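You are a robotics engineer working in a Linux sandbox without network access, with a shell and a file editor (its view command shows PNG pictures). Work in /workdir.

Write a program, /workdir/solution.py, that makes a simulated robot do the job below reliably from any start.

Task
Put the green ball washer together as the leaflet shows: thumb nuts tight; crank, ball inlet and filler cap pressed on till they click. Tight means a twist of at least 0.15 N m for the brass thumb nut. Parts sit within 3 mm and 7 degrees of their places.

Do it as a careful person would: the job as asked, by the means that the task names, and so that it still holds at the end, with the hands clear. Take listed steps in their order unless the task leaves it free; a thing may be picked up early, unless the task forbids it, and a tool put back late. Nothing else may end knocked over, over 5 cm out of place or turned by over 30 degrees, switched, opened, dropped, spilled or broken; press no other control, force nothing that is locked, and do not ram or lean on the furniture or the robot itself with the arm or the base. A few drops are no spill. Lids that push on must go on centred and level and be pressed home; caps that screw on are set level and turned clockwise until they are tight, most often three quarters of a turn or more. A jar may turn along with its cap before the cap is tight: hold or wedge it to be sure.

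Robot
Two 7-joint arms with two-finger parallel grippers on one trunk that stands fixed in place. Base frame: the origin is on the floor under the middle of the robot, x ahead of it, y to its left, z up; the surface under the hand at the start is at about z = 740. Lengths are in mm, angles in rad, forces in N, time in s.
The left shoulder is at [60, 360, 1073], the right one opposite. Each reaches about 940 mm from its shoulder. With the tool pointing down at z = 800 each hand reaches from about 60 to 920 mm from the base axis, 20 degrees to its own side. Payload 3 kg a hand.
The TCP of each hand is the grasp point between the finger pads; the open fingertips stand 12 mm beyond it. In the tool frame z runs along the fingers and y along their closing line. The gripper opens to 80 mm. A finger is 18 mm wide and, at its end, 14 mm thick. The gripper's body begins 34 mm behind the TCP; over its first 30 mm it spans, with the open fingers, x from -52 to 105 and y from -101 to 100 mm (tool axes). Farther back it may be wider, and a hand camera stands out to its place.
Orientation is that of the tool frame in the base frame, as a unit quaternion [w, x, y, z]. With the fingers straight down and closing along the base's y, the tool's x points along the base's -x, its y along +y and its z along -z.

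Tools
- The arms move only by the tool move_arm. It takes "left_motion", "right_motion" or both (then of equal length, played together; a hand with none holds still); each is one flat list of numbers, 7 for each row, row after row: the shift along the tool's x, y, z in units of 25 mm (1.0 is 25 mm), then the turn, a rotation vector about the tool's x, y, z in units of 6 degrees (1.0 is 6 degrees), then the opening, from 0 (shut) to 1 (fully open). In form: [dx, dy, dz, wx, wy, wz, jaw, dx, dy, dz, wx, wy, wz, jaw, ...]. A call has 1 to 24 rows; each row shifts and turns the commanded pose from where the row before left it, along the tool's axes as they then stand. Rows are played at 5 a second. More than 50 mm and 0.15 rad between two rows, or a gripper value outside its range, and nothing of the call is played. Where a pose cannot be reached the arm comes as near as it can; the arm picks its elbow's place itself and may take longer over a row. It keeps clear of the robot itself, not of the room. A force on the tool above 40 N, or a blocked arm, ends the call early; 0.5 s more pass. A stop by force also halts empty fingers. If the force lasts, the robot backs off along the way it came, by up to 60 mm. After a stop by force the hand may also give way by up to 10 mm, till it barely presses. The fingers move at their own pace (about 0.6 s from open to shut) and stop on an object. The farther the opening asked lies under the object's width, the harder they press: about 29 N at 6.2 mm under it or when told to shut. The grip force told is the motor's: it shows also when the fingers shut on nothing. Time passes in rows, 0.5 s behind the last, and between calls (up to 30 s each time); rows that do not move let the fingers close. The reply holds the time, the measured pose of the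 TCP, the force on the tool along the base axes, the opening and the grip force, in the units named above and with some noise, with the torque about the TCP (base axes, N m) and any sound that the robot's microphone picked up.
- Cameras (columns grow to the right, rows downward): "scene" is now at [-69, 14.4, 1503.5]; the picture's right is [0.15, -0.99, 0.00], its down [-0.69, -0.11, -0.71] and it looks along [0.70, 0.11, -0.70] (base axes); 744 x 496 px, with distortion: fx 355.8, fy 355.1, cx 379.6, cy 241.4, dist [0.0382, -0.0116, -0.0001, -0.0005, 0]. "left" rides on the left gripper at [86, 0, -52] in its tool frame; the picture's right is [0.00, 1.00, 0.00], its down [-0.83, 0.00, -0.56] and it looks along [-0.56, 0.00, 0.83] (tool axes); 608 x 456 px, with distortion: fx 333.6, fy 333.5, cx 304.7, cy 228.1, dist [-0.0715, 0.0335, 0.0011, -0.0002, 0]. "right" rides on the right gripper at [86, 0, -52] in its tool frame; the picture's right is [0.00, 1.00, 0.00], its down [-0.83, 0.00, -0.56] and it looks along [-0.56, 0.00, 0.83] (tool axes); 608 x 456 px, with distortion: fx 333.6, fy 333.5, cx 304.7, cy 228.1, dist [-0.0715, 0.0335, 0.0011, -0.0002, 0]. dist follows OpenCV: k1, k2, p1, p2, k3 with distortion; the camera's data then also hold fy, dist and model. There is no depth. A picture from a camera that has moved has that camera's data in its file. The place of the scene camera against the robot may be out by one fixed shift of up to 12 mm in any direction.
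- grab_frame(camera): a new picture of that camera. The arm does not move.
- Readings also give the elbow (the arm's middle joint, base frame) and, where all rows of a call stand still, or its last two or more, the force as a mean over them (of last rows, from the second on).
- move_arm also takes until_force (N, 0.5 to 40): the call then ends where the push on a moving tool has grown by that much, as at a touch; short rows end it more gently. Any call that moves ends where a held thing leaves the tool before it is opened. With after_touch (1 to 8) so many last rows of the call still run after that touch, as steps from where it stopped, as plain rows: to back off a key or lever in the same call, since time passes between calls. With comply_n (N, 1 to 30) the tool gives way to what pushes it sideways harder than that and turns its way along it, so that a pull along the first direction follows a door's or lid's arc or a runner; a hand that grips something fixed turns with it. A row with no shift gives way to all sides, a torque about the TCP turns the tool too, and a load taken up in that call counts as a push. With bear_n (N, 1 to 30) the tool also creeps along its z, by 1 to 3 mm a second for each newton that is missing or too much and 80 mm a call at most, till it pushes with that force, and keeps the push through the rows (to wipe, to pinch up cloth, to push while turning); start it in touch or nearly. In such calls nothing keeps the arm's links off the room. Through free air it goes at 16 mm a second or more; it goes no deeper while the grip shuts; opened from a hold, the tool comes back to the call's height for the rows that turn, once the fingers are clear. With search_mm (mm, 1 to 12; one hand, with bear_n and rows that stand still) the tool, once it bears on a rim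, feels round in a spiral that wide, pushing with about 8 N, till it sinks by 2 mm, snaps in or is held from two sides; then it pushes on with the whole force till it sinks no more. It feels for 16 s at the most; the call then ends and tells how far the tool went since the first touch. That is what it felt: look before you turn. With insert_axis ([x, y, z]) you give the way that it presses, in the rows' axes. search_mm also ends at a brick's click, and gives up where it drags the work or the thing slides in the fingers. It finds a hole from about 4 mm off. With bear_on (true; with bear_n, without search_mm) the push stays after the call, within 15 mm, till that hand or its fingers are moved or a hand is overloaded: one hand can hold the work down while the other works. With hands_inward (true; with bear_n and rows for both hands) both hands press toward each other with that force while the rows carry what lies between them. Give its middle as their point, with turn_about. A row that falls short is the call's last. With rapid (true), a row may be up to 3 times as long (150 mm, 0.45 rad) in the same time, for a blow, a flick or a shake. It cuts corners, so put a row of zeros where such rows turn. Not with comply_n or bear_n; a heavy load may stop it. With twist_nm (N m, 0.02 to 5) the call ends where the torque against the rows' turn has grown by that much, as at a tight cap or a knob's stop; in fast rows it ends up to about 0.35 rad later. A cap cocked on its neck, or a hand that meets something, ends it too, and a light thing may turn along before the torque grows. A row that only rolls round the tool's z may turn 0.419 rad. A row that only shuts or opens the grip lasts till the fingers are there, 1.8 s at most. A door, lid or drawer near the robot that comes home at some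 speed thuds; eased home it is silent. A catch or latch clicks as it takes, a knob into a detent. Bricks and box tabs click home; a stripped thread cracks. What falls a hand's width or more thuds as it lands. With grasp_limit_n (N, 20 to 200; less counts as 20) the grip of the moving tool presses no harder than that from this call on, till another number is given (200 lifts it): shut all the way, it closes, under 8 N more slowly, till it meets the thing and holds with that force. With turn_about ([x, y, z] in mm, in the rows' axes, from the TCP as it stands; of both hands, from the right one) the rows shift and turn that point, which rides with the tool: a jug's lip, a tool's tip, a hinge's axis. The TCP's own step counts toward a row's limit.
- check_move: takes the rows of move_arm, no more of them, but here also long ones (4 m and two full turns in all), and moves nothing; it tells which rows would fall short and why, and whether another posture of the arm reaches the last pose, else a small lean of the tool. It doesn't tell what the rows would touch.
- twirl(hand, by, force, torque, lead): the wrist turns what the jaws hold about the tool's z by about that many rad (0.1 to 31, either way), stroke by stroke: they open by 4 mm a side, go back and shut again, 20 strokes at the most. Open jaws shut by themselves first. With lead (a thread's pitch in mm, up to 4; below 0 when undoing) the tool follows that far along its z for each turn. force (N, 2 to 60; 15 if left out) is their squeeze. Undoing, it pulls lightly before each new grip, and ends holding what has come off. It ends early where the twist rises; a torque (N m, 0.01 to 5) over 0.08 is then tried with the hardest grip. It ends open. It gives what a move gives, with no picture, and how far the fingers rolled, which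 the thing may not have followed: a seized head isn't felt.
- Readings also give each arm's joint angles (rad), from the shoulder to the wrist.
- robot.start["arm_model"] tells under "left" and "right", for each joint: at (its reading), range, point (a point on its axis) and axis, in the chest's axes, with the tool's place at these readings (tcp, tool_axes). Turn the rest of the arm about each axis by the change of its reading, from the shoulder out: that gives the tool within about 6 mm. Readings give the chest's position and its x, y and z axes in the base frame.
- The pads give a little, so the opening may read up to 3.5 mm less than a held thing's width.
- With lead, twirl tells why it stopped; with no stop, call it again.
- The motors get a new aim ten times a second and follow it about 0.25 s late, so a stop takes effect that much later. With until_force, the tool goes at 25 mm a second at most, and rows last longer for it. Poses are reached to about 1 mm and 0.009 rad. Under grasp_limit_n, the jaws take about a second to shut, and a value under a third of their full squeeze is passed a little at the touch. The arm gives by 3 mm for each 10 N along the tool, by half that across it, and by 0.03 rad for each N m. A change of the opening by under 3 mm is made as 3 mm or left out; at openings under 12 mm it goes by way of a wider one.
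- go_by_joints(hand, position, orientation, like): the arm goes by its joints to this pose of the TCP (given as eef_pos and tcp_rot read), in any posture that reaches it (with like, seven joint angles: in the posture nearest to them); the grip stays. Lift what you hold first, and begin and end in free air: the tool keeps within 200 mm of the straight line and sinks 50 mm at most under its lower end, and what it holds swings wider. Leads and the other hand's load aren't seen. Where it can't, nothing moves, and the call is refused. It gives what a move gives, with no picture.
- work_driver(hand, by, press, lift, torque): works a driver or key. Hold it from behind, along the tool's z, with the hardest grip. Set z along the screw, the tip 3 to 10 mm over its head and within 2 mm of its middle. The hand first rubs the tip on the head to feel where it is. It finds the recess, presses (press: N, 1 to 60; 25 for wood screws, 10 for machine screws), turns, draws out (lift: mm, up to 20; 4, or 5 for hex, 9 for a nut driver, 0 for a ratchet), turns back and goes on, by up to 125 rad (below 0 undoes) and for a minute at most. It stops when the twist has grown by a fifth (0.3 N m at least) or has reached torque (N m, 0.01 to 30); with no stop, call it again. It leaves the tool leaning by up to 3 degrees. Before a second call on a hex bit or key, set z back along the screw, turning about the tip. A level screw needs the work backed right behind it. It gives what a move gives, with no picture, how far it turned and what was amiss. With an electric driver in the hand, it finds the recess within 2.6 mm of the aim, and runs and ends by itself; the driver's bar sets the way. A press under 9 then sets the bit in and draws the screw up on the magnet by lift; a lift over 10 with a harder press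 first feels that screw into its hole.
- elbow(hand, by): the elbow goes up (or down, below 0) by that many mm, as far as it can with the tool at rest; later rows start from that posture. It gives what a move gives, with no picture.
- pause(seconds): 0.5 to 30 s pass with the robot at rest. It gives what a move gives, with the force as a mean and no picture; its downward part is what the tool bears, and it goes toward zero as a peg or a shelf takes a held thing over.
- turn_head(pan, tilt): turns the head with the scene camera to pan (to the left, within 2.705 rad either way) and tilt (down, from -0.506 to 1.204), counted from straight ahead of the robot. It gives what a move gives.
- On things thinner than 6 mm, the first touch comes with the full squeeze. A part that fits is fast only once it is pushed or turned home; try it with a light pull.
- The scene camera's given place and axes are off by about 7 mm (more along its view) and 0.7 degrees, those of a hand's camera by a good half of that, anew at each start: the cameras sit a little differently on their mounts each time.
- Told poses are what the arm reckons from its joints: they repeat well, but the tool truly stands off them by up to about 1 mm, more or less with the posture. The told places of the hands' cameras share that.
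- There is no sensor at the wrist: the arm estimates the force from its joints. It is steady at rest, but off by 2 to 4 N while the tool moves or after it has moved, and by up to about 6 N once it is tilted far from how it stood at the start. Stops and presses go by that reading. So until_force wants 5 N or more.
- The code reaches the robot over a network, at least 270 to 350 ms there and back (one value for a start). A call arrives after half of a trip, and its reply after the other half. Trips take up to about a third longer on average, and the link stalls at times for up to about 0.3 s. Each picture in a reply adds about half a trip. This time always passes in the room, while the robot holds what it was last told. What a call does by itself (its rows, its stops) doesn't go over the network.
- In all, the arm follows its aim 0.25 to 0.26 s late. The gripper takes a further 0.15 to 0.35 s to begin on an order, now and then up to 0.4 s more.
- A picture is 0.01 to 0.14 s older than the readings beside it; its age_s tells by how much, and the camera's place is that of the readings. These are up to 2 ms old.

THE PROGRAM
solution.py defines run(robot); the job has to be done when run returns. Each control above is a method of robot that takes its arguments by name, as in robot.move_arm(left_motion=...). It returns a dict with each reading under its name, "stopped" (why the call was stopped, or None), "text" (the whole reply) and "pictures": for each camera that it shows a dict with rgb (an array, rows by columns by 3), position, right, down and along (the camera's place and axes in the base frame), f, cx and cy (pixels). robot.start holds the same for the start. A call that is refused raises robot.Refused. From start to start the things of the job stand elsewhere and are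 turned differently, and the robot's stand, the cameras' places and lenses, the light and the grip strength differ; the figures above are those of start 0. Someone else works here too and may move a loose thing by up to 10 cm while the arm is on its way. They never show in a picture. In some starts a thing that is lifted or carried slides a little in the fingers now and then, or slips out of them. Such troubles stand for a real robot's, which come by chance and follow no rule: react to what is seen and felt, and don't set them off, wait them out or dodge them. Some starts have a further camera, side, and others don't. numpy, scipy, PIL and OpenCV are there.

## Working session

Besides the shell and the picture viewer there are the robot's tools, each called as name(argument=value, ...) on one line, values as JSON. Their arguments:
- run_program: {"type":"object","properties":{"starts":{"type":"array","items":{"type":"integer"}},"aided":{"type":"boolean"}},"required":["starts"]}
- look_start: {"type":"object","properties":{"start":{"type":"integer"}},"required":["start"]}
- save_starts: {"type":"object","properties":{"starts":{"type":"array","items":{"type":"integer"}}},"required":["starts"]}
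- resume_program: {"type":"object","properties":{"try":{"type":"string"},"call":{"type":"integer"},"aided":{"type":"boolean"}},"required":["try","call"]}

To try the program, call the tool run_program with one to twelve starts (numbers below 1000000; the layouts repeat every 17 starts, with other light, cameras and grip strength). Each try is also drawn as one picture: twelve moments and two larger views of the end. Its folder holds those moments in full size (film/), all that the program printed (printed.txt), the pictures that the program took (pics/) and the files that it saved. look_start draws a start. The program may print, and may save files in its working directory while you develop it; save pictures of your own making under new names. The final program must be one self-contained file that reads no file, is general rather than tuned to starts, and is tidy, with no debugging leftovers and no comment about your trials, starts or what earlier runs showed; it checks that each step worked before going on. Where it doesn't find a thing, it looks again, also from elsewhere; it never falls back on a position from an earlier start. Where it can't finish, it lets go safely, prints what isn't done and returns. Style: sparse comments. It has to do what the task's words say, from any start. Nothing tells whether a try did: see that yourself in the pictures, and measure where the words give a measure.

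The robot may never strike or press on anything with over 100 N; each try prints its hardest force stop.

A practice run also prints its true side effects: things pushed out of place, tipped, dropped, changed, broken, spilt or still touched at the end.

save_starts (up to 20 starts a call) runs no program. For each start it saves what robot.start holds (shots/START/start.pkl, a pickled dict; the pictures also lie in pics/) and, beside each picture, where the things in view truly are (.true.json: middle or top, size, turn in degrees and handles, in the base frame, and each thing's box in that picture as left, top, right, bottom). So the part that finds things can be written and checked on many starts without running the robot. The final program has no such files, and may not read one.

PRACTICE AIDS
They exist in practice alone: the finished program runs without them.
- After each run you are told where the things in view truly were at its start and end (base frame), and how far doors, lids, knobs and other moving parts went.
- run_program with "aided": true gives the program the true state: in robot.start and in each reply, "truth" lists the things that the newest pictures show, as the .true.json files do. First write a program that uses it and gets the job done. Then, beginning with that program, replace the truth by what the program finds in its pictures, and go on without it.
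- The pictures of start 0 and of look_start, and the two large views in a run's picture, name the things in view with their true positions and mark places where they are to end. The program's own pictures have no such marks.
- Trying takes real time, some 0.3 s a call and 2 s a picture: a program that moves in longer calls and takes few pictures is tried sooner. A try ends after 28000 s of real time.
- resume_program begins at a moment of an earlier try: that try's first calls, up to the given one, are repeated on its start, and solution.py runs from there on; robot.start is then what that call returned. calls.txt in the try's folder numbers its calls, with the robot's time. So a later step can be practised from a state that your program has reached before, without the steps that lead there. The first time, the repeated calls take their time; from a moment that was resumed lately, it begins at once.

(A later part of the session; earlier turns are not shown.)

```bash
cd /workdir && sed -n 860,1290p solution.py
```

```text
    zoom = min(1.0, 70 / np.ptp(uv, axis=0).max())
    rim = max(2.0, 3 * scale * zoom)
    origin = np.floor(uv.min(0) - (rim + 2) / zoom)
    width, height = np.ceil((uv.max(0) - origin) * zoom + rim + 3).astype(int)
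    drawn = np.zeros((height, width), np.uint8)
    for solid, T in local:
        view.paint(drawn, solid, T, origin=origin, zoom=zoom)
    body = (drawn > 0).astype(np.uint8)
    ring = cv2.dilate(body, disc(rim)) - body
    low, high = np.floor(np.multiply(box, zoom)).astype(int)
    warp = np.c_[np.eye(2) / zoom, origin + low / zoom]
    total = 0
    areas = np.bincount(drawn.ravel())
    shares = np.sqrt(areas) / max(np.sqrt(areas[1:]).sum(), 1)
    for colour in np.flatnonzero(areas):
        shape = ring / max(ring.sum(), 1) if colour == TABLE else (drawn == colour) * shares[colour] / areas[colour]
        crop = cv2.warpAffine(masks[colour], warp, tuple(high - low + (width, height)),
                              flags=cv2.INTER_LINEAR | cv2.WARP_INVERSE_MAP, borderValue=0.4 * (colour != TABLE))
        total = total + cv2.matchTemplate(crop, shape.astype(np.float32), cv2.TM_CCORR)
    _, best, _, at = cv2.minMaxLoc(total)
    return best, (at + low) / zoom


def slide_pose(view, pieces, T, masks, box):
    """The score and the pose of the best match near T, for pieces given relative to T."""
    score, pixels = slide_template(view, [(solid, T @ P) for solid, P in pieces], masks, box)
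    middle = apply(T @ pieces[-1][1], pieces[-1][0].middle)
    return score, shift(*view.on_level(view.pixels(middle) + pixels, middle[2])[0] - middle) @ T


def blobs(mask, least):
    count, _, stats, centres = cv2.connectedComponentsWithStats(mask.astype(np.uint8))
    return [(centres[i], stats[i]) for i in np.argsort(-stats[:, 4]) if i and stats[i, 4] >= least]


class Sight:
    """What a view holds beyond the things that are already accounted for."""

    def __init__(self, view, known):
        self.view = view
        self.drawn = np.zeros(view.size[::-1], np.uint8)
        self.covered = np.zeros_like(self.drawn)
        for owner, solid, T in view.blockers:
            if not isinstance(owner, Thing):
                view.paint(self.covered, solid, T, 1)
        for thing in known:
            self.account(thing)

    def account(self, thing):
        self.view.paint(self.drawn, thing.kind.solid, self.view.local(thing.pose))

    def spare(self, colour):
        """Pixels of a colour that no known thing explains."""
        own = self.drawn > 0 if colour in (PALE, BLACK) else SUITS[self.drawn, colour] > 0
        taken = cv2.dilate(own.astype(np.uint8) | self.covered, disc(2))
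        return (self.view.colours == colour) & (taken == 0)

    def masks(self, solid, key):
        """How well each pixel suits each colour of a solid, and the surround of one that is sought by a key colour."""
        classes = self.view.colours
        unsure = 0.45 * ((self.covered > 0) | (self.drawn > 0) & (classes != TABLE))
        masks = {}
        for colour in {*solid.colours, WOOD, RED}:
            suits = sum(SUITS[colour, seen] * self.spare(seen) for seen in np.flatnonzero(SUITS[colour]))
            masks[colour] = np.maximum(suits, unsure).astype(np.float32)
        spill = self.spare(key)
        if key == PALE:
            spill = cv2.morphologyEx(spill.astype(np.uint8), cv2.MORPH_OPEN, disc(2))
        masks[TABLE] = -spill.astype(np.float32)
        return masks


def settle(view, owner, solid, T, spins):
    """Fits a thing that lies on the table; returns its pose and the share of its edges found."""
    middle = shift(*apply(T, solid.middle))
    before, after = view.local(middle), inv(middle) @ T
    reach = max(4, 0.11 * solid.radius)
    step = max(0.6, 1.2 * before[2, 3] / view.focal[0], reach / 9)
    swing = np.degrees(1.5 * step / solid.radius)
    moves = twists(spread(reach, step), spread(reach, step), 0, 0, 0, spread(max(7, 3 * swing) * spins, swing))
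    middle = middle @ moves[edge_scores(view, owner, solid, before @ moves @ after).argmax()]

    def pose(x):
        return middle @ shift(x[0], x[1]) @ rz(x[2]) @ after

    slack = (4, 4, 8 if spins else 0.01)
    x, (share,) = fit_edges([(view, owner, solid, lambda x: view.local(pose(x)))], slack, (3, 2, 2))
    return pose(x), share


def in_sight(view, owner, solid, T):
    """The share of a solid's near side that the view shows."""
    local = view.local(T)
    return view.shows(apply(local, solid.seen_skin(inv(local)[:3, 3], 120)[:, :3]), owner).mean()


def likeness(view, owner, solid, T):
    """The share of a solid's visible skin that has its colour in the picture."""
    skin = solid.seen_skin(inv(T)[:3, 3])
    points = apply(T, skin[:, :3])
    keep = view.shows(points, owner)
    u, v = np.round(view.project(points[keep])).astype(int).T
    seen, own = view.colours[v, u], skin[keep, 6].astype(int)
    mirrored = (own == PALE) * np.select([seen == TABLE, seen == GREEN], [0.5, 0], 1)
    return np.maximum(SUITS[own, seen] > 0, mirrored).sum() / (keep.sum() + 2)


def spot(sight, kind, stand, level, allowed):
    """Matches for a part that lies in a certain way at a certain height, among what a sight leaves unexplained."""
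    view, solid, masks = sight.view, kind.solid, None
    scale = view.focal[0] / (view.pose[2, 3] - view.level)
    seeds = cv2.morphologyEx(sight.spare(stand.colour).astype(np.uint8), cv2.MORPH_OPEN, disc(max(1, 1.4 * scale)))
    middle = apply(stand.pose, solid.middle)
    pieces = ([(stand.rest.solid, np.eye(4))] if stand.rest else []) + [(solid, stand.pose)]
    for centre, (left, top, width, height, area) in blobs(seeds, 25):
        at = view.on_level(centre, level + middle[2])[0]
        extent = 2 * solid.radius * view.focal[0] / np.linalg.norm(at - view.pose[:3, 3])
        if not allowed(at, 40) or not 0.02 < area / extent ** 2 < 4:
            continue
        masks = masks or sight.masks(solid, stand.colour)
        reach = np.array([width, height]) / 2 + extent * (0.4 if kind in (CRANK, SIGN) else 0.15)
        tries = [slide_pose(view, pieces, shift(*at[:2], level) @ rz(yaw) @ shift(*-middle[:2]), masks, (-reach, reach))
                 for yaw in kind.headings(stand.pose, 15)]
        tries.sort(key=lambda t: -t[0])
        for score, T in tries[:4]:
            if score > max(0.3, tries[0][0] - 0.12):
                T = slide_pose(view, pieces, T, masks, ((-6, -6), (6, 6)))[1]
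                T, share = settle(view, None, solid, T @ stand.pose, kind.spins(stand.pose))
                base = T @ inv(stand.pose)
                if allowed(apply(T, solid.middle), 0):
                    thing = Thing(kind, T, 'loose', stand.rest and Thing(stand.rest, base, 'fixed'))
                    yield Match(thing, slide_pose(view, pieces, base, masks, ((0, 0), (0, 0)))[0], share)


def face_flag(view, thing):
    """Turns the sign's pose round if the red flag shows on its blank side, or fails to show on its face."""
    eye = inv(view.local(thing.pose))[:3, 3]
    facing = thing.pose if eye[0] < 0 else thing.pose @ rz(180)
    points = apply(view.local(facing), np.array([(-2.1, y, z) for y in (0, -3, -6) for z in (52, 54, 56)]))
    if abs(unit(eye - 54 * Z)[0]) > 0.3 and view.shows(points, thing).all():
        u, v = np.round(view.project(points)).astype(int).T
        thing.pose = facing if np.mean(view.colours[v, u] == RED) > 0.3 else facing @ rz(180)


def face_groove(view, thing, pose):
    """A bearing's pose, turned over if the edges of its groove clearly show on the other side."""
    support, total = [], 1
    for T in (view.local(pose), view.local(pose @ thing.kind.flip)):
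        points, found, normals, clear, weight = match_edges(view, thing, thing.kind.solid, T, 2)
        miss = ((view.project(apply(T, points)) - found) * normals).sum(1)
        support.append(weight @ (2 * np.minimum(1, 2 * clear) * (np.abs(miss) < 1) - 1))
        total = max(total, weight.sum())
    return pose @ thing.kind.flip if support[1] - support[0] > 0.055 * total else pose


def axle_end_score(view, thing, T):
    """How much better the long end of the axle shows where a pose in the camera's axes has it than on the other side."""
    ends, moves = (T, T @ rz(180)), twists(spread(4, 0.5), spread(3, 0.5), 0, 0, 0, 0)
    if min(in_sight(view, thing, AXLE_END, view.pose @ end) for end in ends) < 0.8:
        return 0.0
    there, opposite = (edge_scores(view, thing, AXLE_END, end @ moves).max() for end in ends)
    return there - opposite


def face_axle(view, thing):
    """Fits the roller's height too, which varies with how it rests, and turns its pose round if need be."""
    about = view.local(shift(*thing.pose[:3, 3]))
    fits = [fit_pose(view, thing, view.local(thing.pose @ T), (3, 3, 3, 0.01, 0.01, 1), (7, 5, 3, 2, 2), about) for T in HALF_TURN]
    T, share = max(fits, key=lambda fit: fit[1] + axle_end_score(view, thing, fit[0]) + 0.05 * (fit is fits[0]))
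    if share > 0.5:
        thing.pose = view.pose @ T


def tub_masks(view):
    masks = {c: (view.colours == c).astype(np.float32) for c in (GREEN, YELLOW)}
    masks[PALE], masks[TABLE] = np.full_like(masks[GREEN], 0.5), -masks[GREEN]
    return masks


def find_tub(view):
    """The tub in a view from afar, told from the lid by its yellow label."""
    masks, pieces, found = tub_masks(view), [(TUB.solid, np.eye(4))], []
    for centre, _ in blobs(view.colours == YELLOW, 40)[:6]:
        label = view.on_level(centre, view.level + 60)[0]
        if within_reach(label):
            reach = 25 * view.focal / np.linalg.norm(label - view.pose[:3, 3])
            found += [slide_pose(view, pieces, shift(*label[:2], view.level) @ rz(yaw) @ shift(90), masks, (-reach, reach))
                      for yaw in spread(48, 4)]
    score, T = max(found, key=lambda f: f[0], default=(0, None))
    return T if score > 0.55 else None


def find_leaflet(view, tub):
    """The leaflet behind the tub, by its outline and its twelve figures."""
    light = np.log(view.tone[..., 0] + 8)
    ink = np.minimum(blur(cv2.morphologyEx(light, cv2.MORPH_CLOSE, disc(9)) - light, 1.5), 0.5)
    figures, gaps = (apply(ry(25), np.array([(0, y, z) for y in columns for z in (43, 129, 216)]))
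                     for columns in ((-147, -48, 50, 149), (-198, -97, 1, 99, 198)))
    found = []
    for yaw in spread(20, 2):
        poses = tub.pose @ shift(200) @ twists(spread(90, 4), spread(300, 5), 0, 0, 0, yaw)
        dark, blank = (view.sample(ink, view.pixels(points @ poses[0, :3, :3].T + poses[:, None, :3, 3])).mean(1)
                       for points in (figures, gaps))
        score = edge_scores(view, None, LEAFLET.solid, view.local(poses)) + 2 * (dark - blank)
        found.append((score.max(), poses[score.argmax()]))
    return max(found, key=lambda f: f[0])[1]


def within_reach(point, margin=0):
    return 400 - margin < point[0] < 980 + margin and -620 - margin < point[1] < 720 + margin


# ---------------------------------------------------------------- arms

WRIST_BALL = 52.0


class Trouble(Exception):
    """A step did not work out."""


class Stuck(Exception):
    """The job cannot go on."""


class Chain:
    """The joints of one arm."""

    def __init__(self, model, chest, side):
        self.side = side
        self.rest, self.limits = np.array(model['at']), np.array(model['range'])
        self.limits[3, 0] = 0.48
        self.points = apply(chest, np.array(model['point']))
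        self.axes = unit(np.array(model['axis']) @ chest[:3, :3].T)
        self.tool = chest @ pose_of(model['tcp'], np.transpose(model['tool_axes']))

    def frames(self, q):
        turns = Rotation.from_rotvec(((q - self.rest)[..., None] * self.axes).reshape(-1, 3)).as_matrix().reshape(-1, 7, 3, 3)
        R, t, points, axes = np.tile(np.eye(3), (len(q), 1, 1)), np.zeros((len(q), 3)), [], []
        for i in range(7):
            points.append(R @ self.points[i] + t)
            axes.append(R @ self.axes[i])
            R = R @ turns[:, i]
            t = points[-1] - R @ self.points[i]
        return R @ self.tool[:3, :3], R @ self.tool[:3, 3] + t, np.stack(points, 1), np.stack(axes, 1)

    def pose(self, q):
        R, t, _, _ = self.frames(q[None])
        return pose_of(t[0], R[0])

    def clearance(self, q, cloud):
        """The least gap, in some postures, between a cloud and the balls that enclose the wrist and the near forearm."""
        R, tool, points, axes = self.frames(np.reshape(q, (-1, 7)))
        along, knuckle, forearm, inner = R[..., 2], points[:, 5], self.side * axes[:, 4], -self.side * axes[:, 5]
        spine = [tool - 247 * along, tool - 157 * along, tool - 207 * along, knuckle - 8 * inner, knuckle + 85 * inner,
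                 knuckle + 170 * forearm + 20 * inner, knuckle + 260 * forearm]
        centres = np.concatenate([np.linspace(a, b, 5) for a, b in zip(spine, spine[1:])]).reshape(-1, 3)
        high = cloud[cloud[:, 2] > centres[:, 2].min() - WRIST_BALL - 30]
        return cdist(high, centres).min(initial=np.inf) - WRIST_BALL

    def solve(self, goals):
        """Joint angles, elbow up, for each tool pose, and a cost that is infinite where it is out of reach."""
        goals = np.reshape(goals, (-1, 4, 4))
        q = np.tile([0, 0.4, 0, 1.5, 0, 1.2, 0.0], (len(goals), 1))
        away = goals[:, :3, 3] - self.points[0]
        q[:, 0] = np.arctan2(away[:, 1], away[:, 0]) * self.axes[0, 2]
        R, _, _, axes = self.frames(q)
        q[:, 6] = np.arctan2((np.cross(R[..., 0], goals[:, :3, 0]) * axes[:, 6]).sum(1), (R[..., 0] * goals[:, :3, 0]).sum(1))
        free = [0, 1, 3, 4, 5, 6]
        for _ in range(22):
            R, p, points, axes = self.frames(q)
            miss = np.c_[(goals[:, :3, 3] - p) / 300, Rotation.from_matrix(goals[:, :3, :3] @ R.transpose(0, 2, 1)).as_rotvec()]
            J = np.concatenate([np.cross(axes, p[:, None] - points) / 300, axes], 2)[:, free]
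            step = np.linalg.solve(J @ J.transpose(0, 2, 1) + 1e-3 * np.eye(6), J @ miss[..., None])[..., 0]
            q[:, free] += step / np.maximum(1, np.abs(step).max(1, keepdims=True) / 0.4)
            q[:, :6] = np.clip(q[:, :6], *self.limits[:6].T)
        q[:, 6] = (q[:, 6] - self.limits[6].mean() + np.pi) % (2 * np.pi) + self.limits[6].mean() - np.pi
        room = np.minimum(q - self.limits[:, 0], self.limits[:, 1] - q).min(1)
        cost = 40 * np.maximum(0, 0.5 - room) + 2 * np.abs(q[:, 4]) + 0.8 * np.abs(q[:, 6])
        return q, np.where((np.linalg.norm(miss, axis=1) < 0.003) & (room > 0.12), cost, np.inf)

    def turnings(self, start, goal):
        """Ways to turn the hand from one pose to another: straight, as the joints would, or by way of pointing down."""
        def halfway(poses):
            return self.pose(self.solve(poses)[0].mean(0))

        plumb = [placed(rz(heading(T @ DOWN)) @ DOWN, T[:3, 3]) for T in (start, goal)]
        return [[start, goal], [start, halfway([start, goal]), goal], [start, plumb[0], halfway(plumb), plumb[1], goal]]


def waypoints(track, heights, turns):
    """Poses along a track over the table, going from one height to another and evenly through some orientations."""
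    marks = np.cumsum(np.r_[0, np.linalg.norm(np.diff(track, axis=0), axis=1) + 1e-6])
    marks, poses = marks / marks[-1], []
    for part in np.union1d(marks, np.linspace(0, 1, len(turns))):
        k = min(int(part * (len(turns) - 1)), len(turns) - 2)
        place = [*(np.interp(part, marks, values) for values in track.T), np.interp(part, (0, 1), heights)]
        poses.append(placed(between(turns[k], turns[k + 1], part * (len(turns) - 1) - k), place))
    return poses


def line(start, goal, speed, turn_rate=38.0):
    """Poses along a straight move, one for each fifth of a second."""
    count = max(1, int(np.ceil(5 * max(distance(start, goal) / speed, angle(start, goal) / turn_rate))))
    steps = np.r_[0.35, 0.7, np.ones(count - 2), 0.7, 0.35] if speed > 40 and count > 1 else np.ones(count)
    return [between(start, goal, part) for part in np.cumsum(steps) / steps.sum()]


class Arm:
    """One arm: what it reads, where its camera sits and what it holds."""

    def __init__(self, robot, name):
        self.robot, self.name = robot, name
        start = robot.start
        self.side = 1 if name == 'left' else -1
        chest = pose_of(start['chest position'], np.transpose(start['chest axes']))
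        self.chain = Chain(start['arm_model'][name], chest, self.side)
        self.read(start)
        self.aim, self.jaw = self.pose, 80.0
        self.mount, self.camera_error = inv(self.pose) @ View(start['pictures'][name]).told, np.eye(4)
        self.bias, self.hue = np.zeros(3), None
        self.held = self.grip = self.width = self.least = self.origin = self.first_look = None
        self.parked = self.clicked = False

    def read(self, reply):
        w, *xyz = reply[self.name + '_tcp_rot']
        self.pose = pose_of(reply[self.name + '_eef_pos'], Rotation.from_quat([*xyz, w]).as_matrix())
        self.force = np.array(reply[self.name + '_wrist_force'])
        self.opening = reply[self.name + '_opening']
        self.joints = np.array(reply[self.name + '_joint angles'])
        if re.search('heard:.*(snap|click)', reply['text']):
            self.clicked = True
        return reply

    def lost_grip(self):
        return self.opening < self.least

    @property
    def hand(self):
        return Hand(max(self.jaw, self.opening), self.held and (self.held.kind.solid, self.grip))

    def play(self, poses, touching=False, **how):
        """Runs through poses, one a row, from the pose last aimed at. Returns why it stopped early, or None."""
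        for first in range(0, len(poses), 24):
            path = [self.aim, *poses[first:first + 24]]
            steps = [inv(a) @ b for a, b in zip(path, path[1:])]
            rows = [float(v) for step in steps for v in (*step[:3, 3] / 25, *rotvec(step) / rad(6), self.jaw / 80)]
            try:
                stopped = self.read(self.robot.move_arm(**{self.name + '_motion': rows}, **how))['stopped']
            except self.robot.Refused as refusal:
                raise Trouble(f'a move was refused: {refusal}') from None
            if stopped:
                fine = [between(a, b, part) for a, b in zip(path, path[1:]) for part in np.linspace(0, 1, 12)]
                near = min(fine, key=lambda T: distance(T, self.pose) + angle(T, self.pose))
                self.aim = near if 'until_force' in how and distance(near, self.pose) < 3 else self.pose
            elif not touching and (distance(path[-1], self.pose) > 6 or angle(path[-1], self.pose) > 5):
                self.aim, stopped = self.pose, 'fell short'
            else:
                self.aim = between(path[-1], self.pose, 0 if touching else 0.4)
            if self.held and ('left the tool' in str(stopped) or self.lost_grip()):
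                self.opening = 0.0
                raise Trouble(f'the {self.held.kind.name} slipped out of the fingers')
            if stopped:
                return stopped
        return None

    def move(self, goal, speed=120.0, **how):
        return self.play(line(self.aim, goal, speed), **how)

    def feel(self, goal, force=12.0, speed=25.0):
        """Moves slowly till a touch; returns how far from the goal it ended."""
        self.move(goal, speed, touching=True, until_force=force)
        return distance(self.pose, goal)

    def search(self, way, width):
        """Feels round on a rim for the hole."""
        self.play([self.aim] * 3, True, bear_n=6, search_mm=width, insert_axis=[float(v) for v in way @ self.aim[:3, :3]])
        self.aim = self.pose

    def rise(self, height):
        clear = shift(z=min(height, 20)) @ self.aim
        self.play(line(self.aim, clear, 30) + line(clear, shift(z=height) @ self.aim, 80))

    def wrist_passes(self, cloud, depth):
        """Whether the wrist stays clear when the hand sinks that far, if need be with the elbow raised."""
        if self.chain.clearance(self.joints, cloud + depth * Z) < 8:
            self.read(self.robot.elbow(hand=self.name, by=200))
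        return self.chain.clearance(self.joints, cloud + depth * Z) > 3

    def swing(self, goal):
        """Goes to a pose by the joints, into the usual posture; tells whether a way was found."""
        x, y, z, w = Rotation.from_matrix(goal[:3, :3]).as_quat().tolist()
        try:
            self.read(self.robot.go_by_joints(hand=self.name, position=goal[:3, 3].tolist(), orientation=[w, x, y, z],
                                              like=self.chain.solve(goal)[0][0].tolist()))
        except self.robot.Refused:
            return False
        self.aim = self.pose
        return True

    def set_jaw(self, opening):
        if opening != self.jaw:
            self.jaw = float(np.clip(opening, 0, 80))
            self.play([self.aim], touching=True)

    def line_up(self, goal, way):
        """Comes to a goal from one side till the reading is in line with it, since the arm sticks in tiny moves."""
        aim = goal
        for _ in range(4):
            back = shift(*5 * way) @ aim
            self.play(line(self.aim, back, 25) + line(back, aim, 25), touching=True)
            miss = np.cross(way, np.cross((goal - self.pose)[:3, 3], way))
            if np.linalg.norm(miss) < 0.35:
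                break
            aim = shift(*0.7 * miss) @ aim


# ---------------------------------------------------------------- the bench

CLEAR = 85.0    # above this height no loose part stands in the way


class Bench:
    """What is known of the table, and the looking and moving that go by it."""

    def __init__(self, robot):
        self.robot = robot
        self.arms = [Arm(robot, 'left'), Arm(robot, 'right')]
        self.level = 740.0
        self.things, self.mistakes, self.ground, self.blind = [], [], [], []
        self.upset, self.shunned = set(), Counter()
```

```bash
cd /workdir && sed -n 1290,1640p solution.py
```

```text
        self.upset, self.shunned = set(), Counter()
        self.tub = self.leaflet = None
        self.place = None    # where the washer belongs, while it is moved aside

    def standing(self):
        return [t for t in self.things if t.state != 'held'] + [t.rest for t in self.things if t.rest]

    def loose(self, kind):
        return [t for t in self.things if t.kind is kind and t.state == 'loose']

    def assembly(self):
        return [t for t in self.things if t is self.tub or t.state == 'seated']

    def washer(self):
        """The tub, and the lid once it is on."""
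        return [t for t in self.assembly() if t.kind in (TUB, LID)]

    def cloud(self, *but):
        clouds = [apply(t.pose, t.kind.solid.cloud) for t in self.standing() if t not in but]
        return np.concatenate(clouds + [np.zeros((0, 3))]).astype(np.float32)

    def leave_rest(self, thing):
        self.things.append(thing.rest)
        thing.rest = None

    def lose(self, thing):
        thing.state = 'lost'
        self.things.remove(thing)
        self.mistakes.append((thing.kind, thing.middle))
        self.upset.add(thing.kind)

    # ------------------------------------------------------------ moving

    def tracks(self, arm, goal):
        """Ways over the table to a goal, the best first. A part is carried round the open tub, not over it."""
        ends = np.array([arm.aim[:2, 3], goal[:2, 3]])
        if not arm.held or arm.held.kind is LID or len(self.washer()) > 1:
            return [ends]
        ring = apply(self.tub.pose, np.array([(0, -90, 0), (-125, -85, 0), (-125, 85, 0), (0, 90, 0)]))

        def cost(track):
            points = np.concatenate([np.linspace(a, b, 40) for a, b in zip(track, track[1:])])
            x, y, _ = np.abs(apply(inv(self.tub.pose), np.c_[points, points[:, 0]])).T
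            return np.linalg.norm(np.diff(points, axis=0), axis=1) @ np.where((x < 95) & (y < 62), 9, 1)[1:] + 40 * len(track)

        detours = [np.r_[ends[:1], ring[a:b, :2][::way], ends[1:]] for b in range(5) for a in range(b) for way in (1, -1)]
        return [track for track in sorted(detours, key=cost)[:4] if cost(track) < cost(ends)] + [ends]

    def route(self, arm, goal):
        """Waypoints up and across, to above a goal, that keep the hand clear of everything known and suit the joints."""
        hand, cloud, ends, rough = arm.hand, self.cloud(), (arm.aim[2, 3], goal[2, 3]), []
        for track, turns in product(self.tracks(arm, goal), arm.chain.turnings(arm.aim, goal)):
            for height in self.level + np.arange(CLEAR, 400, 15):
                way = waypoints(track, np.maximum(height, ends), turns)
                poses = way[:1] + [T for leg in zip(way, way[1:]) for T in line(*leg, 39, 20)[::-2][::-1]]
                if all(hand.clearance(T, cloud, self.level + CLEAR - 24) > 18 for T in poses):
                    q, costs = arm.chain.solve(poses)
                    if arm.chain.clearance(q, cloud) > 22:
                        strain = np.isinf(costs[1:-1]).sum() + 4 * (np.abs(np.diff(q, axis=0)) > 0.7).sum()
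                        if not strain:
                            return way
                        rough.append((strain, way))
                        break
        if not rough:
            raise Trouble('no free way for the arm')
        return min(rough, key=lambda entry: entry[0])[1]

    def travel(self, arm, goal, alone=True):
        for other in self.arms:
            if alone and other is not arm:
                self.park(other)
        arm.parked = False
        for again in (True, False):
            way = self.route(arm, goal)
            poses = line(arm.aim, way[0], 90) if distance(arm.aim, way[0]) > 1 else []
            stopped = arm.play(poses + [T for leg in zip(way, way[1:]) for T in line(*leg, 170)])
            if stopped != 'fell short' or not again:
                break
            self.unwind(arm)
        if stopped:
            raise Trouble('the arm did not get there')
        if distance(way[-1], goal) > 1 and arm.feel(goal) > 4:
            arm.move(shift(z=30) @ arm.aim, 40)
            raise Trouble('something is in the way')

    def parking(self, arm):
        return shift(430, 470 * arm.side, self.level + 280) @ DOWN

    def park(self, arm):
        if not arm.parked:
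            way = [arm.aim, *self.route(arm, self.parking(arm)), self.parking(arm)]
            if arm.play([T for leg in zip(way, way[1:]) if not np.allclose(*leg) for T in line(*leg, 150)]) == 'fell short':
                self.unwind(arm)
                arm.move(self.parking(arm))
            arm.parked = True

    def unwind(self, arm):
        """Frees an arm that has run into the ends of its joints: well up, then by the joints into the usual posture."""
        arm.move(shift(z=max(0, self.level + 310 - arm.aim[2, 3])) @ arm.aim, 60)
        goals = [between(self.parking(arm), shift(*arm.pose[:3, 3]) @ DOWN, part) @ rz(yaw) for yaw in (0, 60, -60) for part in (0, 0.5, 1)]
        if arm.pose[2, 3] < self.level + 250 or not any(arm.swing(goal) for goal in goals):
            raise Trouble('the arm is at the ends of its joints')

    def stand_off(self, arm, target, reach, yaw=0.0, lean=10.0):
        """Takes the camera to look at a point from about that distance and heading."""
        hand, cloud = arm.hand, self.cloud()
        ways = sorted(((turned, leaned, farther) for turned in spread(90, 15) for leaned in spread(30, 10) for farther in (0, 50)),
                      key=lambda w: abs(w[0]) + abs(w[1]) + w[2])
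        poses = []
        for turned, leaned, farther in ways:
            camera = rz(yaw + turned) @ ry(lean + leaned) @ DOWN @ arm.mount
            poses.append(placed(camera, target - (reach + farther) * camera[:3, 2]) @ inv(arm.mount))
        for pose, q, cost in zip(poses, *arm.chain.solve(poses)):
            if cost < 8 and hand.clearance(pose, cloud, self.level + CLEAR - 24) > 20 and arm.chain.clearance(q, cloud) > 28:
                self.travel(arm, pose)
                return True
        return False

    # ------------------------------------------------------------ looking

    def look(self, arm):
        view = View(self.robot.grab_frame(camera=arm.name)['pictures'][arm.name], self.level, arm.hue)
        view.pose = shift(*arm.bias) @ view.told @ arm.camera_error
        self.list_blockers(arm, view)
        return view

    def list_blockers(self, arm, view):
        tool = inv(arm.mount)
        view.blockers = [(arm, FINGER, tool @ rz(side) @ shift(y=arm.opening / 2)) for side in (0, 180)]
        view.blockers += [(t, t.kind.solid, view.local(t.pose)) for t in self.standing()]
        if arm.held:
            view.blockers.append((arm.held, arm.held.kind.solid, tool @ arm.grip))

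    def find_fixtures(self):
        """The tub and the leaflet, roughly, from the head."""
        for arm in self.arms:
            self.park(arm)
        for pan in (None, 0.0, 0.4, -0.4):
            if pan is not None:
                self.robot.turn_head(pan=pan, tilt=0.75)
            view = View(self.robot.grab_frame(camera='scene')['pictures']['scene'], self.level)
            pose = find_tub(view)
            if pose is not None:
                self.tub = Thing(TUB, pose, 'fixed')
                self.leaflet = Thing(LEAFLET, find_leaflet(view, self.tub), 'fixed')
                self.things = [self.tub, self.leaflet]
                return
        raise Trouble('the tub was not found')

    def sight_washer(self, view):
        """Likely poses of the tub within some centimetres of where it is thought to be."""
        bodies, masks, T = self.washer(), tub_masks(view), self.tub.pose
        pieces = [(t.kind.solid, inv(T) @ t.pose) for t in bodies]
        for reach, yaws in ((110, spread(16, 4)), (20, spread(4, 1))):
            T = max((slide_pose(view, pieces, T @ rz(yaw), masks, ((-reach, -reach), (reach, reach))) for yaw in yaws),
                    key=lambda t: t[0])[1]
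        view.blockers = [blocker for blocker in view.blockers if blocker[0] not in self.assembly()]
        found = []
        for rise in (0, -3, 3) if len(bodies) == 1 else (0,):
            poses = T @ twists(spread(9, 1.5), spread(9, 1.5), rise, 0, 0, spread(4, 0.8))
            scores = edge_scores(view, None, pieces[-1][0], view.local(poses @ pieces[-1][1]))
            found.append(poses[scores.argmax()])
        return found

    def find_fingers(self, arm, views):
        """Where the hand's camera sits, roughly, by how it sees the open fingers."""
        told = arm.mount @ inv(arm.camera_error)
        errors = twists(spread(12, 0.8), spread(12, 0.8), spread(21, 1.5), 0, 0, 0)
        for view in views:
            view.blockers = []
        scores = sum(edge_scores(view, arm, FINGER_MARKS, inv(told @ errors)) for view in views)
        sightings = [(view, arm, FINGER_MARKS, lambda x: inv(told @ twist(x))) for view in views]
        x, _ = max((fit_edges(sightings, (8, 8, 12, 0.2, 0.2, 0.4), (4, 3, 2), [*errors[k, :3, 3], 0, 0, 0])
                    for k in np.argsort(-scores)[:20]), key=lambda fit: sum(fit[1]))
        arm.camera_error, arm.mount = twist(x), told @ twist(x)
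        for view in views:
            view.pose = view.told @ arm.camera_error
            self.list_blockers(arm, view)

    def place_tub(self, pose):
        self.leaflet.pose, self.tub.pose = shift(*(pose - self.tub.pose)[:3, 3]) @ self.leaflet.pose, pose

    def calibrate(self, arm):
        """Learns where the hand's camera truly sits, and where the tub stands, from several views of the tub."""
        views, tubs, tools = [], [], []
        for reach, yaw, lean in ((320, 0, 15), (230, 70, 0), (240, -95, 5), (250, -170, 25), (230, 0, -10), (280, -45, 0), (280, 30, 20)):
            if len(views) < 5 and self.stand_off(arm, self.tub.middle, reach, yaw * arm.side, lean):
                view = self.look(arm)
                if not views:
                    self.find_fingers(arm, [view])
                T, share = max((fit_pose(view, self.tub, view.local(pose), (4, 4, 4, 1, 1, 2), (5, 3, 2, 2))
                                for pose in self.sight_washer(view)), key=lambda fit: fit[1])
                if share > 0.55:
                    arm.hue = view.hue
                    views.append(view)
                    tubs.append(T)
                    tools.append(arm.pose)
                    self.place_tub(shift(*(view.pose @ T)[:2, 3], self.level) @ rz(heading(view.pose @ T)))
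        if len(views) < 3:
            raise Trouble('the tub was not seen well')
        self.find_fingers(arm, views)
        self.fit_camera(arm, views, tubs, tools)
        for view in views:
            view.pose = view.told @ arm.camera_error
            self.list_blockers(arm, view)
        poses = self.leaflet.pose @ twists(spread(27, 1.5), spread(16, 2), 0, 0, 0, spread(5, 0.5))
        self.leaflet.pose = poses[sum(edge_scores(view, self.leaflet, LEAFLET.solid, view.local(poses)) for view in views).argmax()]

    def fit_camera(self, arm, views, tubs, tools):
        """Fits the camera's mount and the tub's place together, given the tub in the camera's axes and the tool for each view."""
        # The camera's told place is off the tool's by a fixed shift in the room, besides its mount.
        apart = np.concatenate([(tool - view.told)[:3, 3] for tool, view in zip(tools, views)] + [np.zeros(3)])
        terms = [np.c_[np.eye(3), tool[:3, :3]] for tool in tools] + [np.eye(3, 6) * (0.2, 0.2, 1, 0, 0, 0)]
        arm.bias = np.linalg.lstsq(np.concatenate(terms), apart, rcond=None)[0][:3]
        for view in views:
            view.told, view.blockers = shift(*arm.bias) @ view.told, view.blockers[:2]
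        told = np.mean([inv(tool) @ view.told for tool, view in zip(tools, views)], 0)
        told = pose_of(told[:3, 3], told[:3, :3])
        corners, pads = np.array(list(np.ndindex(2, 2, 2))) * (180, 110, 100) - (90, 55, 0), np.array([45 * Y, -45 * Y])
        slack = np.array([4, 4, 6, 0.5, 0.5, 0.5, 30, 30, 2, 10])

        def tub(x):
            return self.tub.pose @ shift(*x[6:9]) @ rz(x[9])

        def misses(x):
            tub_apart = [apply(view.told @ twist(x) @ T, corners) - apply(tub(x), corners) for view, T in zip(views, tubs)]
            pads_apart = apply(told @ twist(x) @ inv(arm.mount), pads) - pads
            return np.r_[np.ravel(tub_apart), 6 * pads_apart.ravel(), x / slack]

        sightings = [(view, None, TUB.solid, lambda x, v=view: inv(v.told @ twist(x)) @ tub(x)) for view in views]
        sightings += [(view, arm, FINGER_MARKS, lambda x: inv(told @ twist(x))) for view in views]
        x, shares = fit_edges(sightings, slack, (3, 3, 2, 2), least_squares(misses, np.zeros(10), loss='soft_l1').x)
        if np.mean(shares) < 0.65:
            raise Trouble('the views of the tub do not agree')
        arm.camera_error, arm.mount = twist(x), told @ twist(x)
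        self.place_tub(tub(x))
        self.level = self.tub.pose[2, 3]

    def move_washer(self, motion):
        for thing in self.assembly():
            thing.pose = motion @ thing.pose

    def track_washer(self, view, point):
        """Brings the washer's pose up to date from a view, truest round a point on it; tells whether it was seen."""
        about = self.tub.pose @ shift(*point)
        bodies = self.washer()

        def moved(x):
            return about @ shift(*x[:2]) @ rz(x[2]) @ inv(about)

        x, shares = fit_edges([(view, t, t.kind.solid, lambda x, t=t: view.local(moved(x) @ t.pose)) for t in bodies],
                              (2, 2, 0.5), (8, 5, 3, 2, 2))
        if max(shares) > 0.35:
            self.move_washer(moved(x))
        return max(shares) > 0.35

    def refind_washer(self, arm):
        """Looks at the whole washer, which may have been pushed."""
        for yaw in (0, 60, -60):
            if self.stand_off(arm, self.tub.middle, 300, yaw, 15):
                view = self.look(arm)
                motion = self.sight_washer(view)[0] @ inv(self.tub.pose)
                self.move_washer(motion)
                self.list_blockers(arm, view)
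                if self.track_washer(view, 0 * Z):
                    return
                self.move_washer(inv(motion))

    def on_lid(self, point, margin):
        lids = [t for t in self.things if t.kind is LID and t.state != 'held']
        return any((np.abs(apply(inv(t.pose), point)[:2]) < np.add((88, 71), margin)).all() for t in lids)

    def on_table(self, point, margin):
        """Whether a part could lie on the table at a point: in reach, beside the tub and the lid, and before the leaflet."""
        x, y, _ = apply(inv(self.leaflet.pose), point)
        beside = (np.abs(apply(inv(self.tub.pose), point)[:2]) > np.subtract((95, 70), margin)).any()
        return within_reach(point, margin) and beside and not self.on_lid(point, -margin) and not (x > margin and abs(y) < 210)

    def observe(self, arm):
        """Checks the loose things that the hand's camera shows, and looks for the missing ones."""
        view = self.look(arm)
        eye, confirmed, unsure = view.pose[:3, 3], [], []
        for thing in [t for t in self.things if t.state == 'loose']:
            solid, reach = thing.kind.solid, np.linalg.norm(thing.middle - eye)
            shown = in_sight(view, thing, solid, thing.pose) if reach < 330 else 0
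            if shown > 0.7:
                pose, thing.share = settle(view, thing, solid, thing.pose, thing.kind.spins(thing.pose))
                there = thing.share > max(0.4, 0.7 - 0.45 * likeness(view, thing, solid, view.local(pose)))
                if there and reach < 1.2 * thing.range:
                    thing.pose = pose
                if there and reach / shown ** 3 > 0.75 * thing.range:
                    thing.range = min(reach / shown ** 3, thing.range)
                    confirmed.append(thing)
                else:
                    self.things.remove(thing)
                    unsure.append((thing, there))
        self.list_blockers(arm, view)
        awaited = [stand.rest for kind in self.missing() for stand in kind.stands]
        sight = Sight(view, [t for t in self.standing() if t.kind not in awaited])
        for kind in PARTS:
            confirmed += self.pick_out(sight, kind)
            for thing, there in [entry for entry in unsure if entry[0].kind is kind]:
                twin = next((t for t in confirmed if np.linalg.norm(t.middle - thing.middle) < max(15, kind.solid.radius / 3)), None)
                if twin is None and there and kind in self.missing():
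                    self.things.append(thing)
                    confirmed.append(thing)
                    sight.account(thing)
                elif twin is None:
                    self.mistakes.append((kind, thing.middle))
                elif there and twin.kind is kind and thing.share > twin.share + 0.05:
                    twin.pose, twin.rest = thing.pose, thing.rest
                elif twin.kind is kind:
                    twin.pose = kind.same_way_up(twin.pose, thing.pose)
        for thing in confirmed:
            if thing.kind is SIGN:
                face_flag(view, thing)
            if thing.kind is ROLLER and np.linalg.norm(thing.middle - eye) < 220:
                face_axle(view, thing)
            if thing.kind in {LOWER, UPPER} & self.upset:
                thing.pose = face_groove(view, thing, thing.pose)
        return confirmed

    def pick_out(self, sight, kind):
        """Adds the missing parts of a kind that a sight shows well; one that was upset may lie anyhow."""
        view, found = sight.view, []
        stands, floors = kind.stands[:1], [(self.level, self.on_table)]
        if kind in self.upset:
            stands = kind.stands
            floors += [(t.pose[2, 3] + 5, self.on_lid) for t in self.standing() if t.kind is LID]
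        for _ in range(kind.count + 2):
            if kind not in self.missing():
                break
            taken = [t.middle for t in self.standing() if t.kind.count]
            matches = [match for stand in stands for floor in floors for match in spot(sight, kind, stand, *floor)
                       if all(np.linalg.norm(match.thing.middle - point) > 12 for point in taken)]
            thing, colour, share = max(matches, key=lambda m: m.colour + m.share, default=(None, 0, 0))
            if colour + share < 1.15:
                break
            reach, shown = np.linalg.norm(thing.middle - view.pose[:3, 3]), in_sight(view, None, kind.solid, thing.pose)
            doubtful = any(k is kind and np.linalg.norm(p - thing.middle) < 8 for k, p in self.mistakes)
            usual = kind.stands[0].pose[2, :3] @ kind.same_way_up(thing.pose, UPRIGHT)[2, :3] > 0.9
            if colour > 0.5 and reach < (220 if doubtful else 420) and shown > (0.7 if usual else 0.85):
                thing.pose, thing.range, thing.share = kind.same_way_up(thing.pose, UPRIGHT), reach / shown ** 3, share
                self.things.append(thing)
                if self.on_table(thing.middle, 0) or kind is LID:
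                    self.ground += [thing.middle[:2] + 12 * np.array(way) for way in ((1, 0), (-1, 0), (0, 1), (0, -1))]
                found.append(thing)
            for t in filter(None, (thing.rest, thing)):
                sight.account(t)
                view.blockers.append((t, t.kind.solid, view.local(t.pose)))
        return found
```

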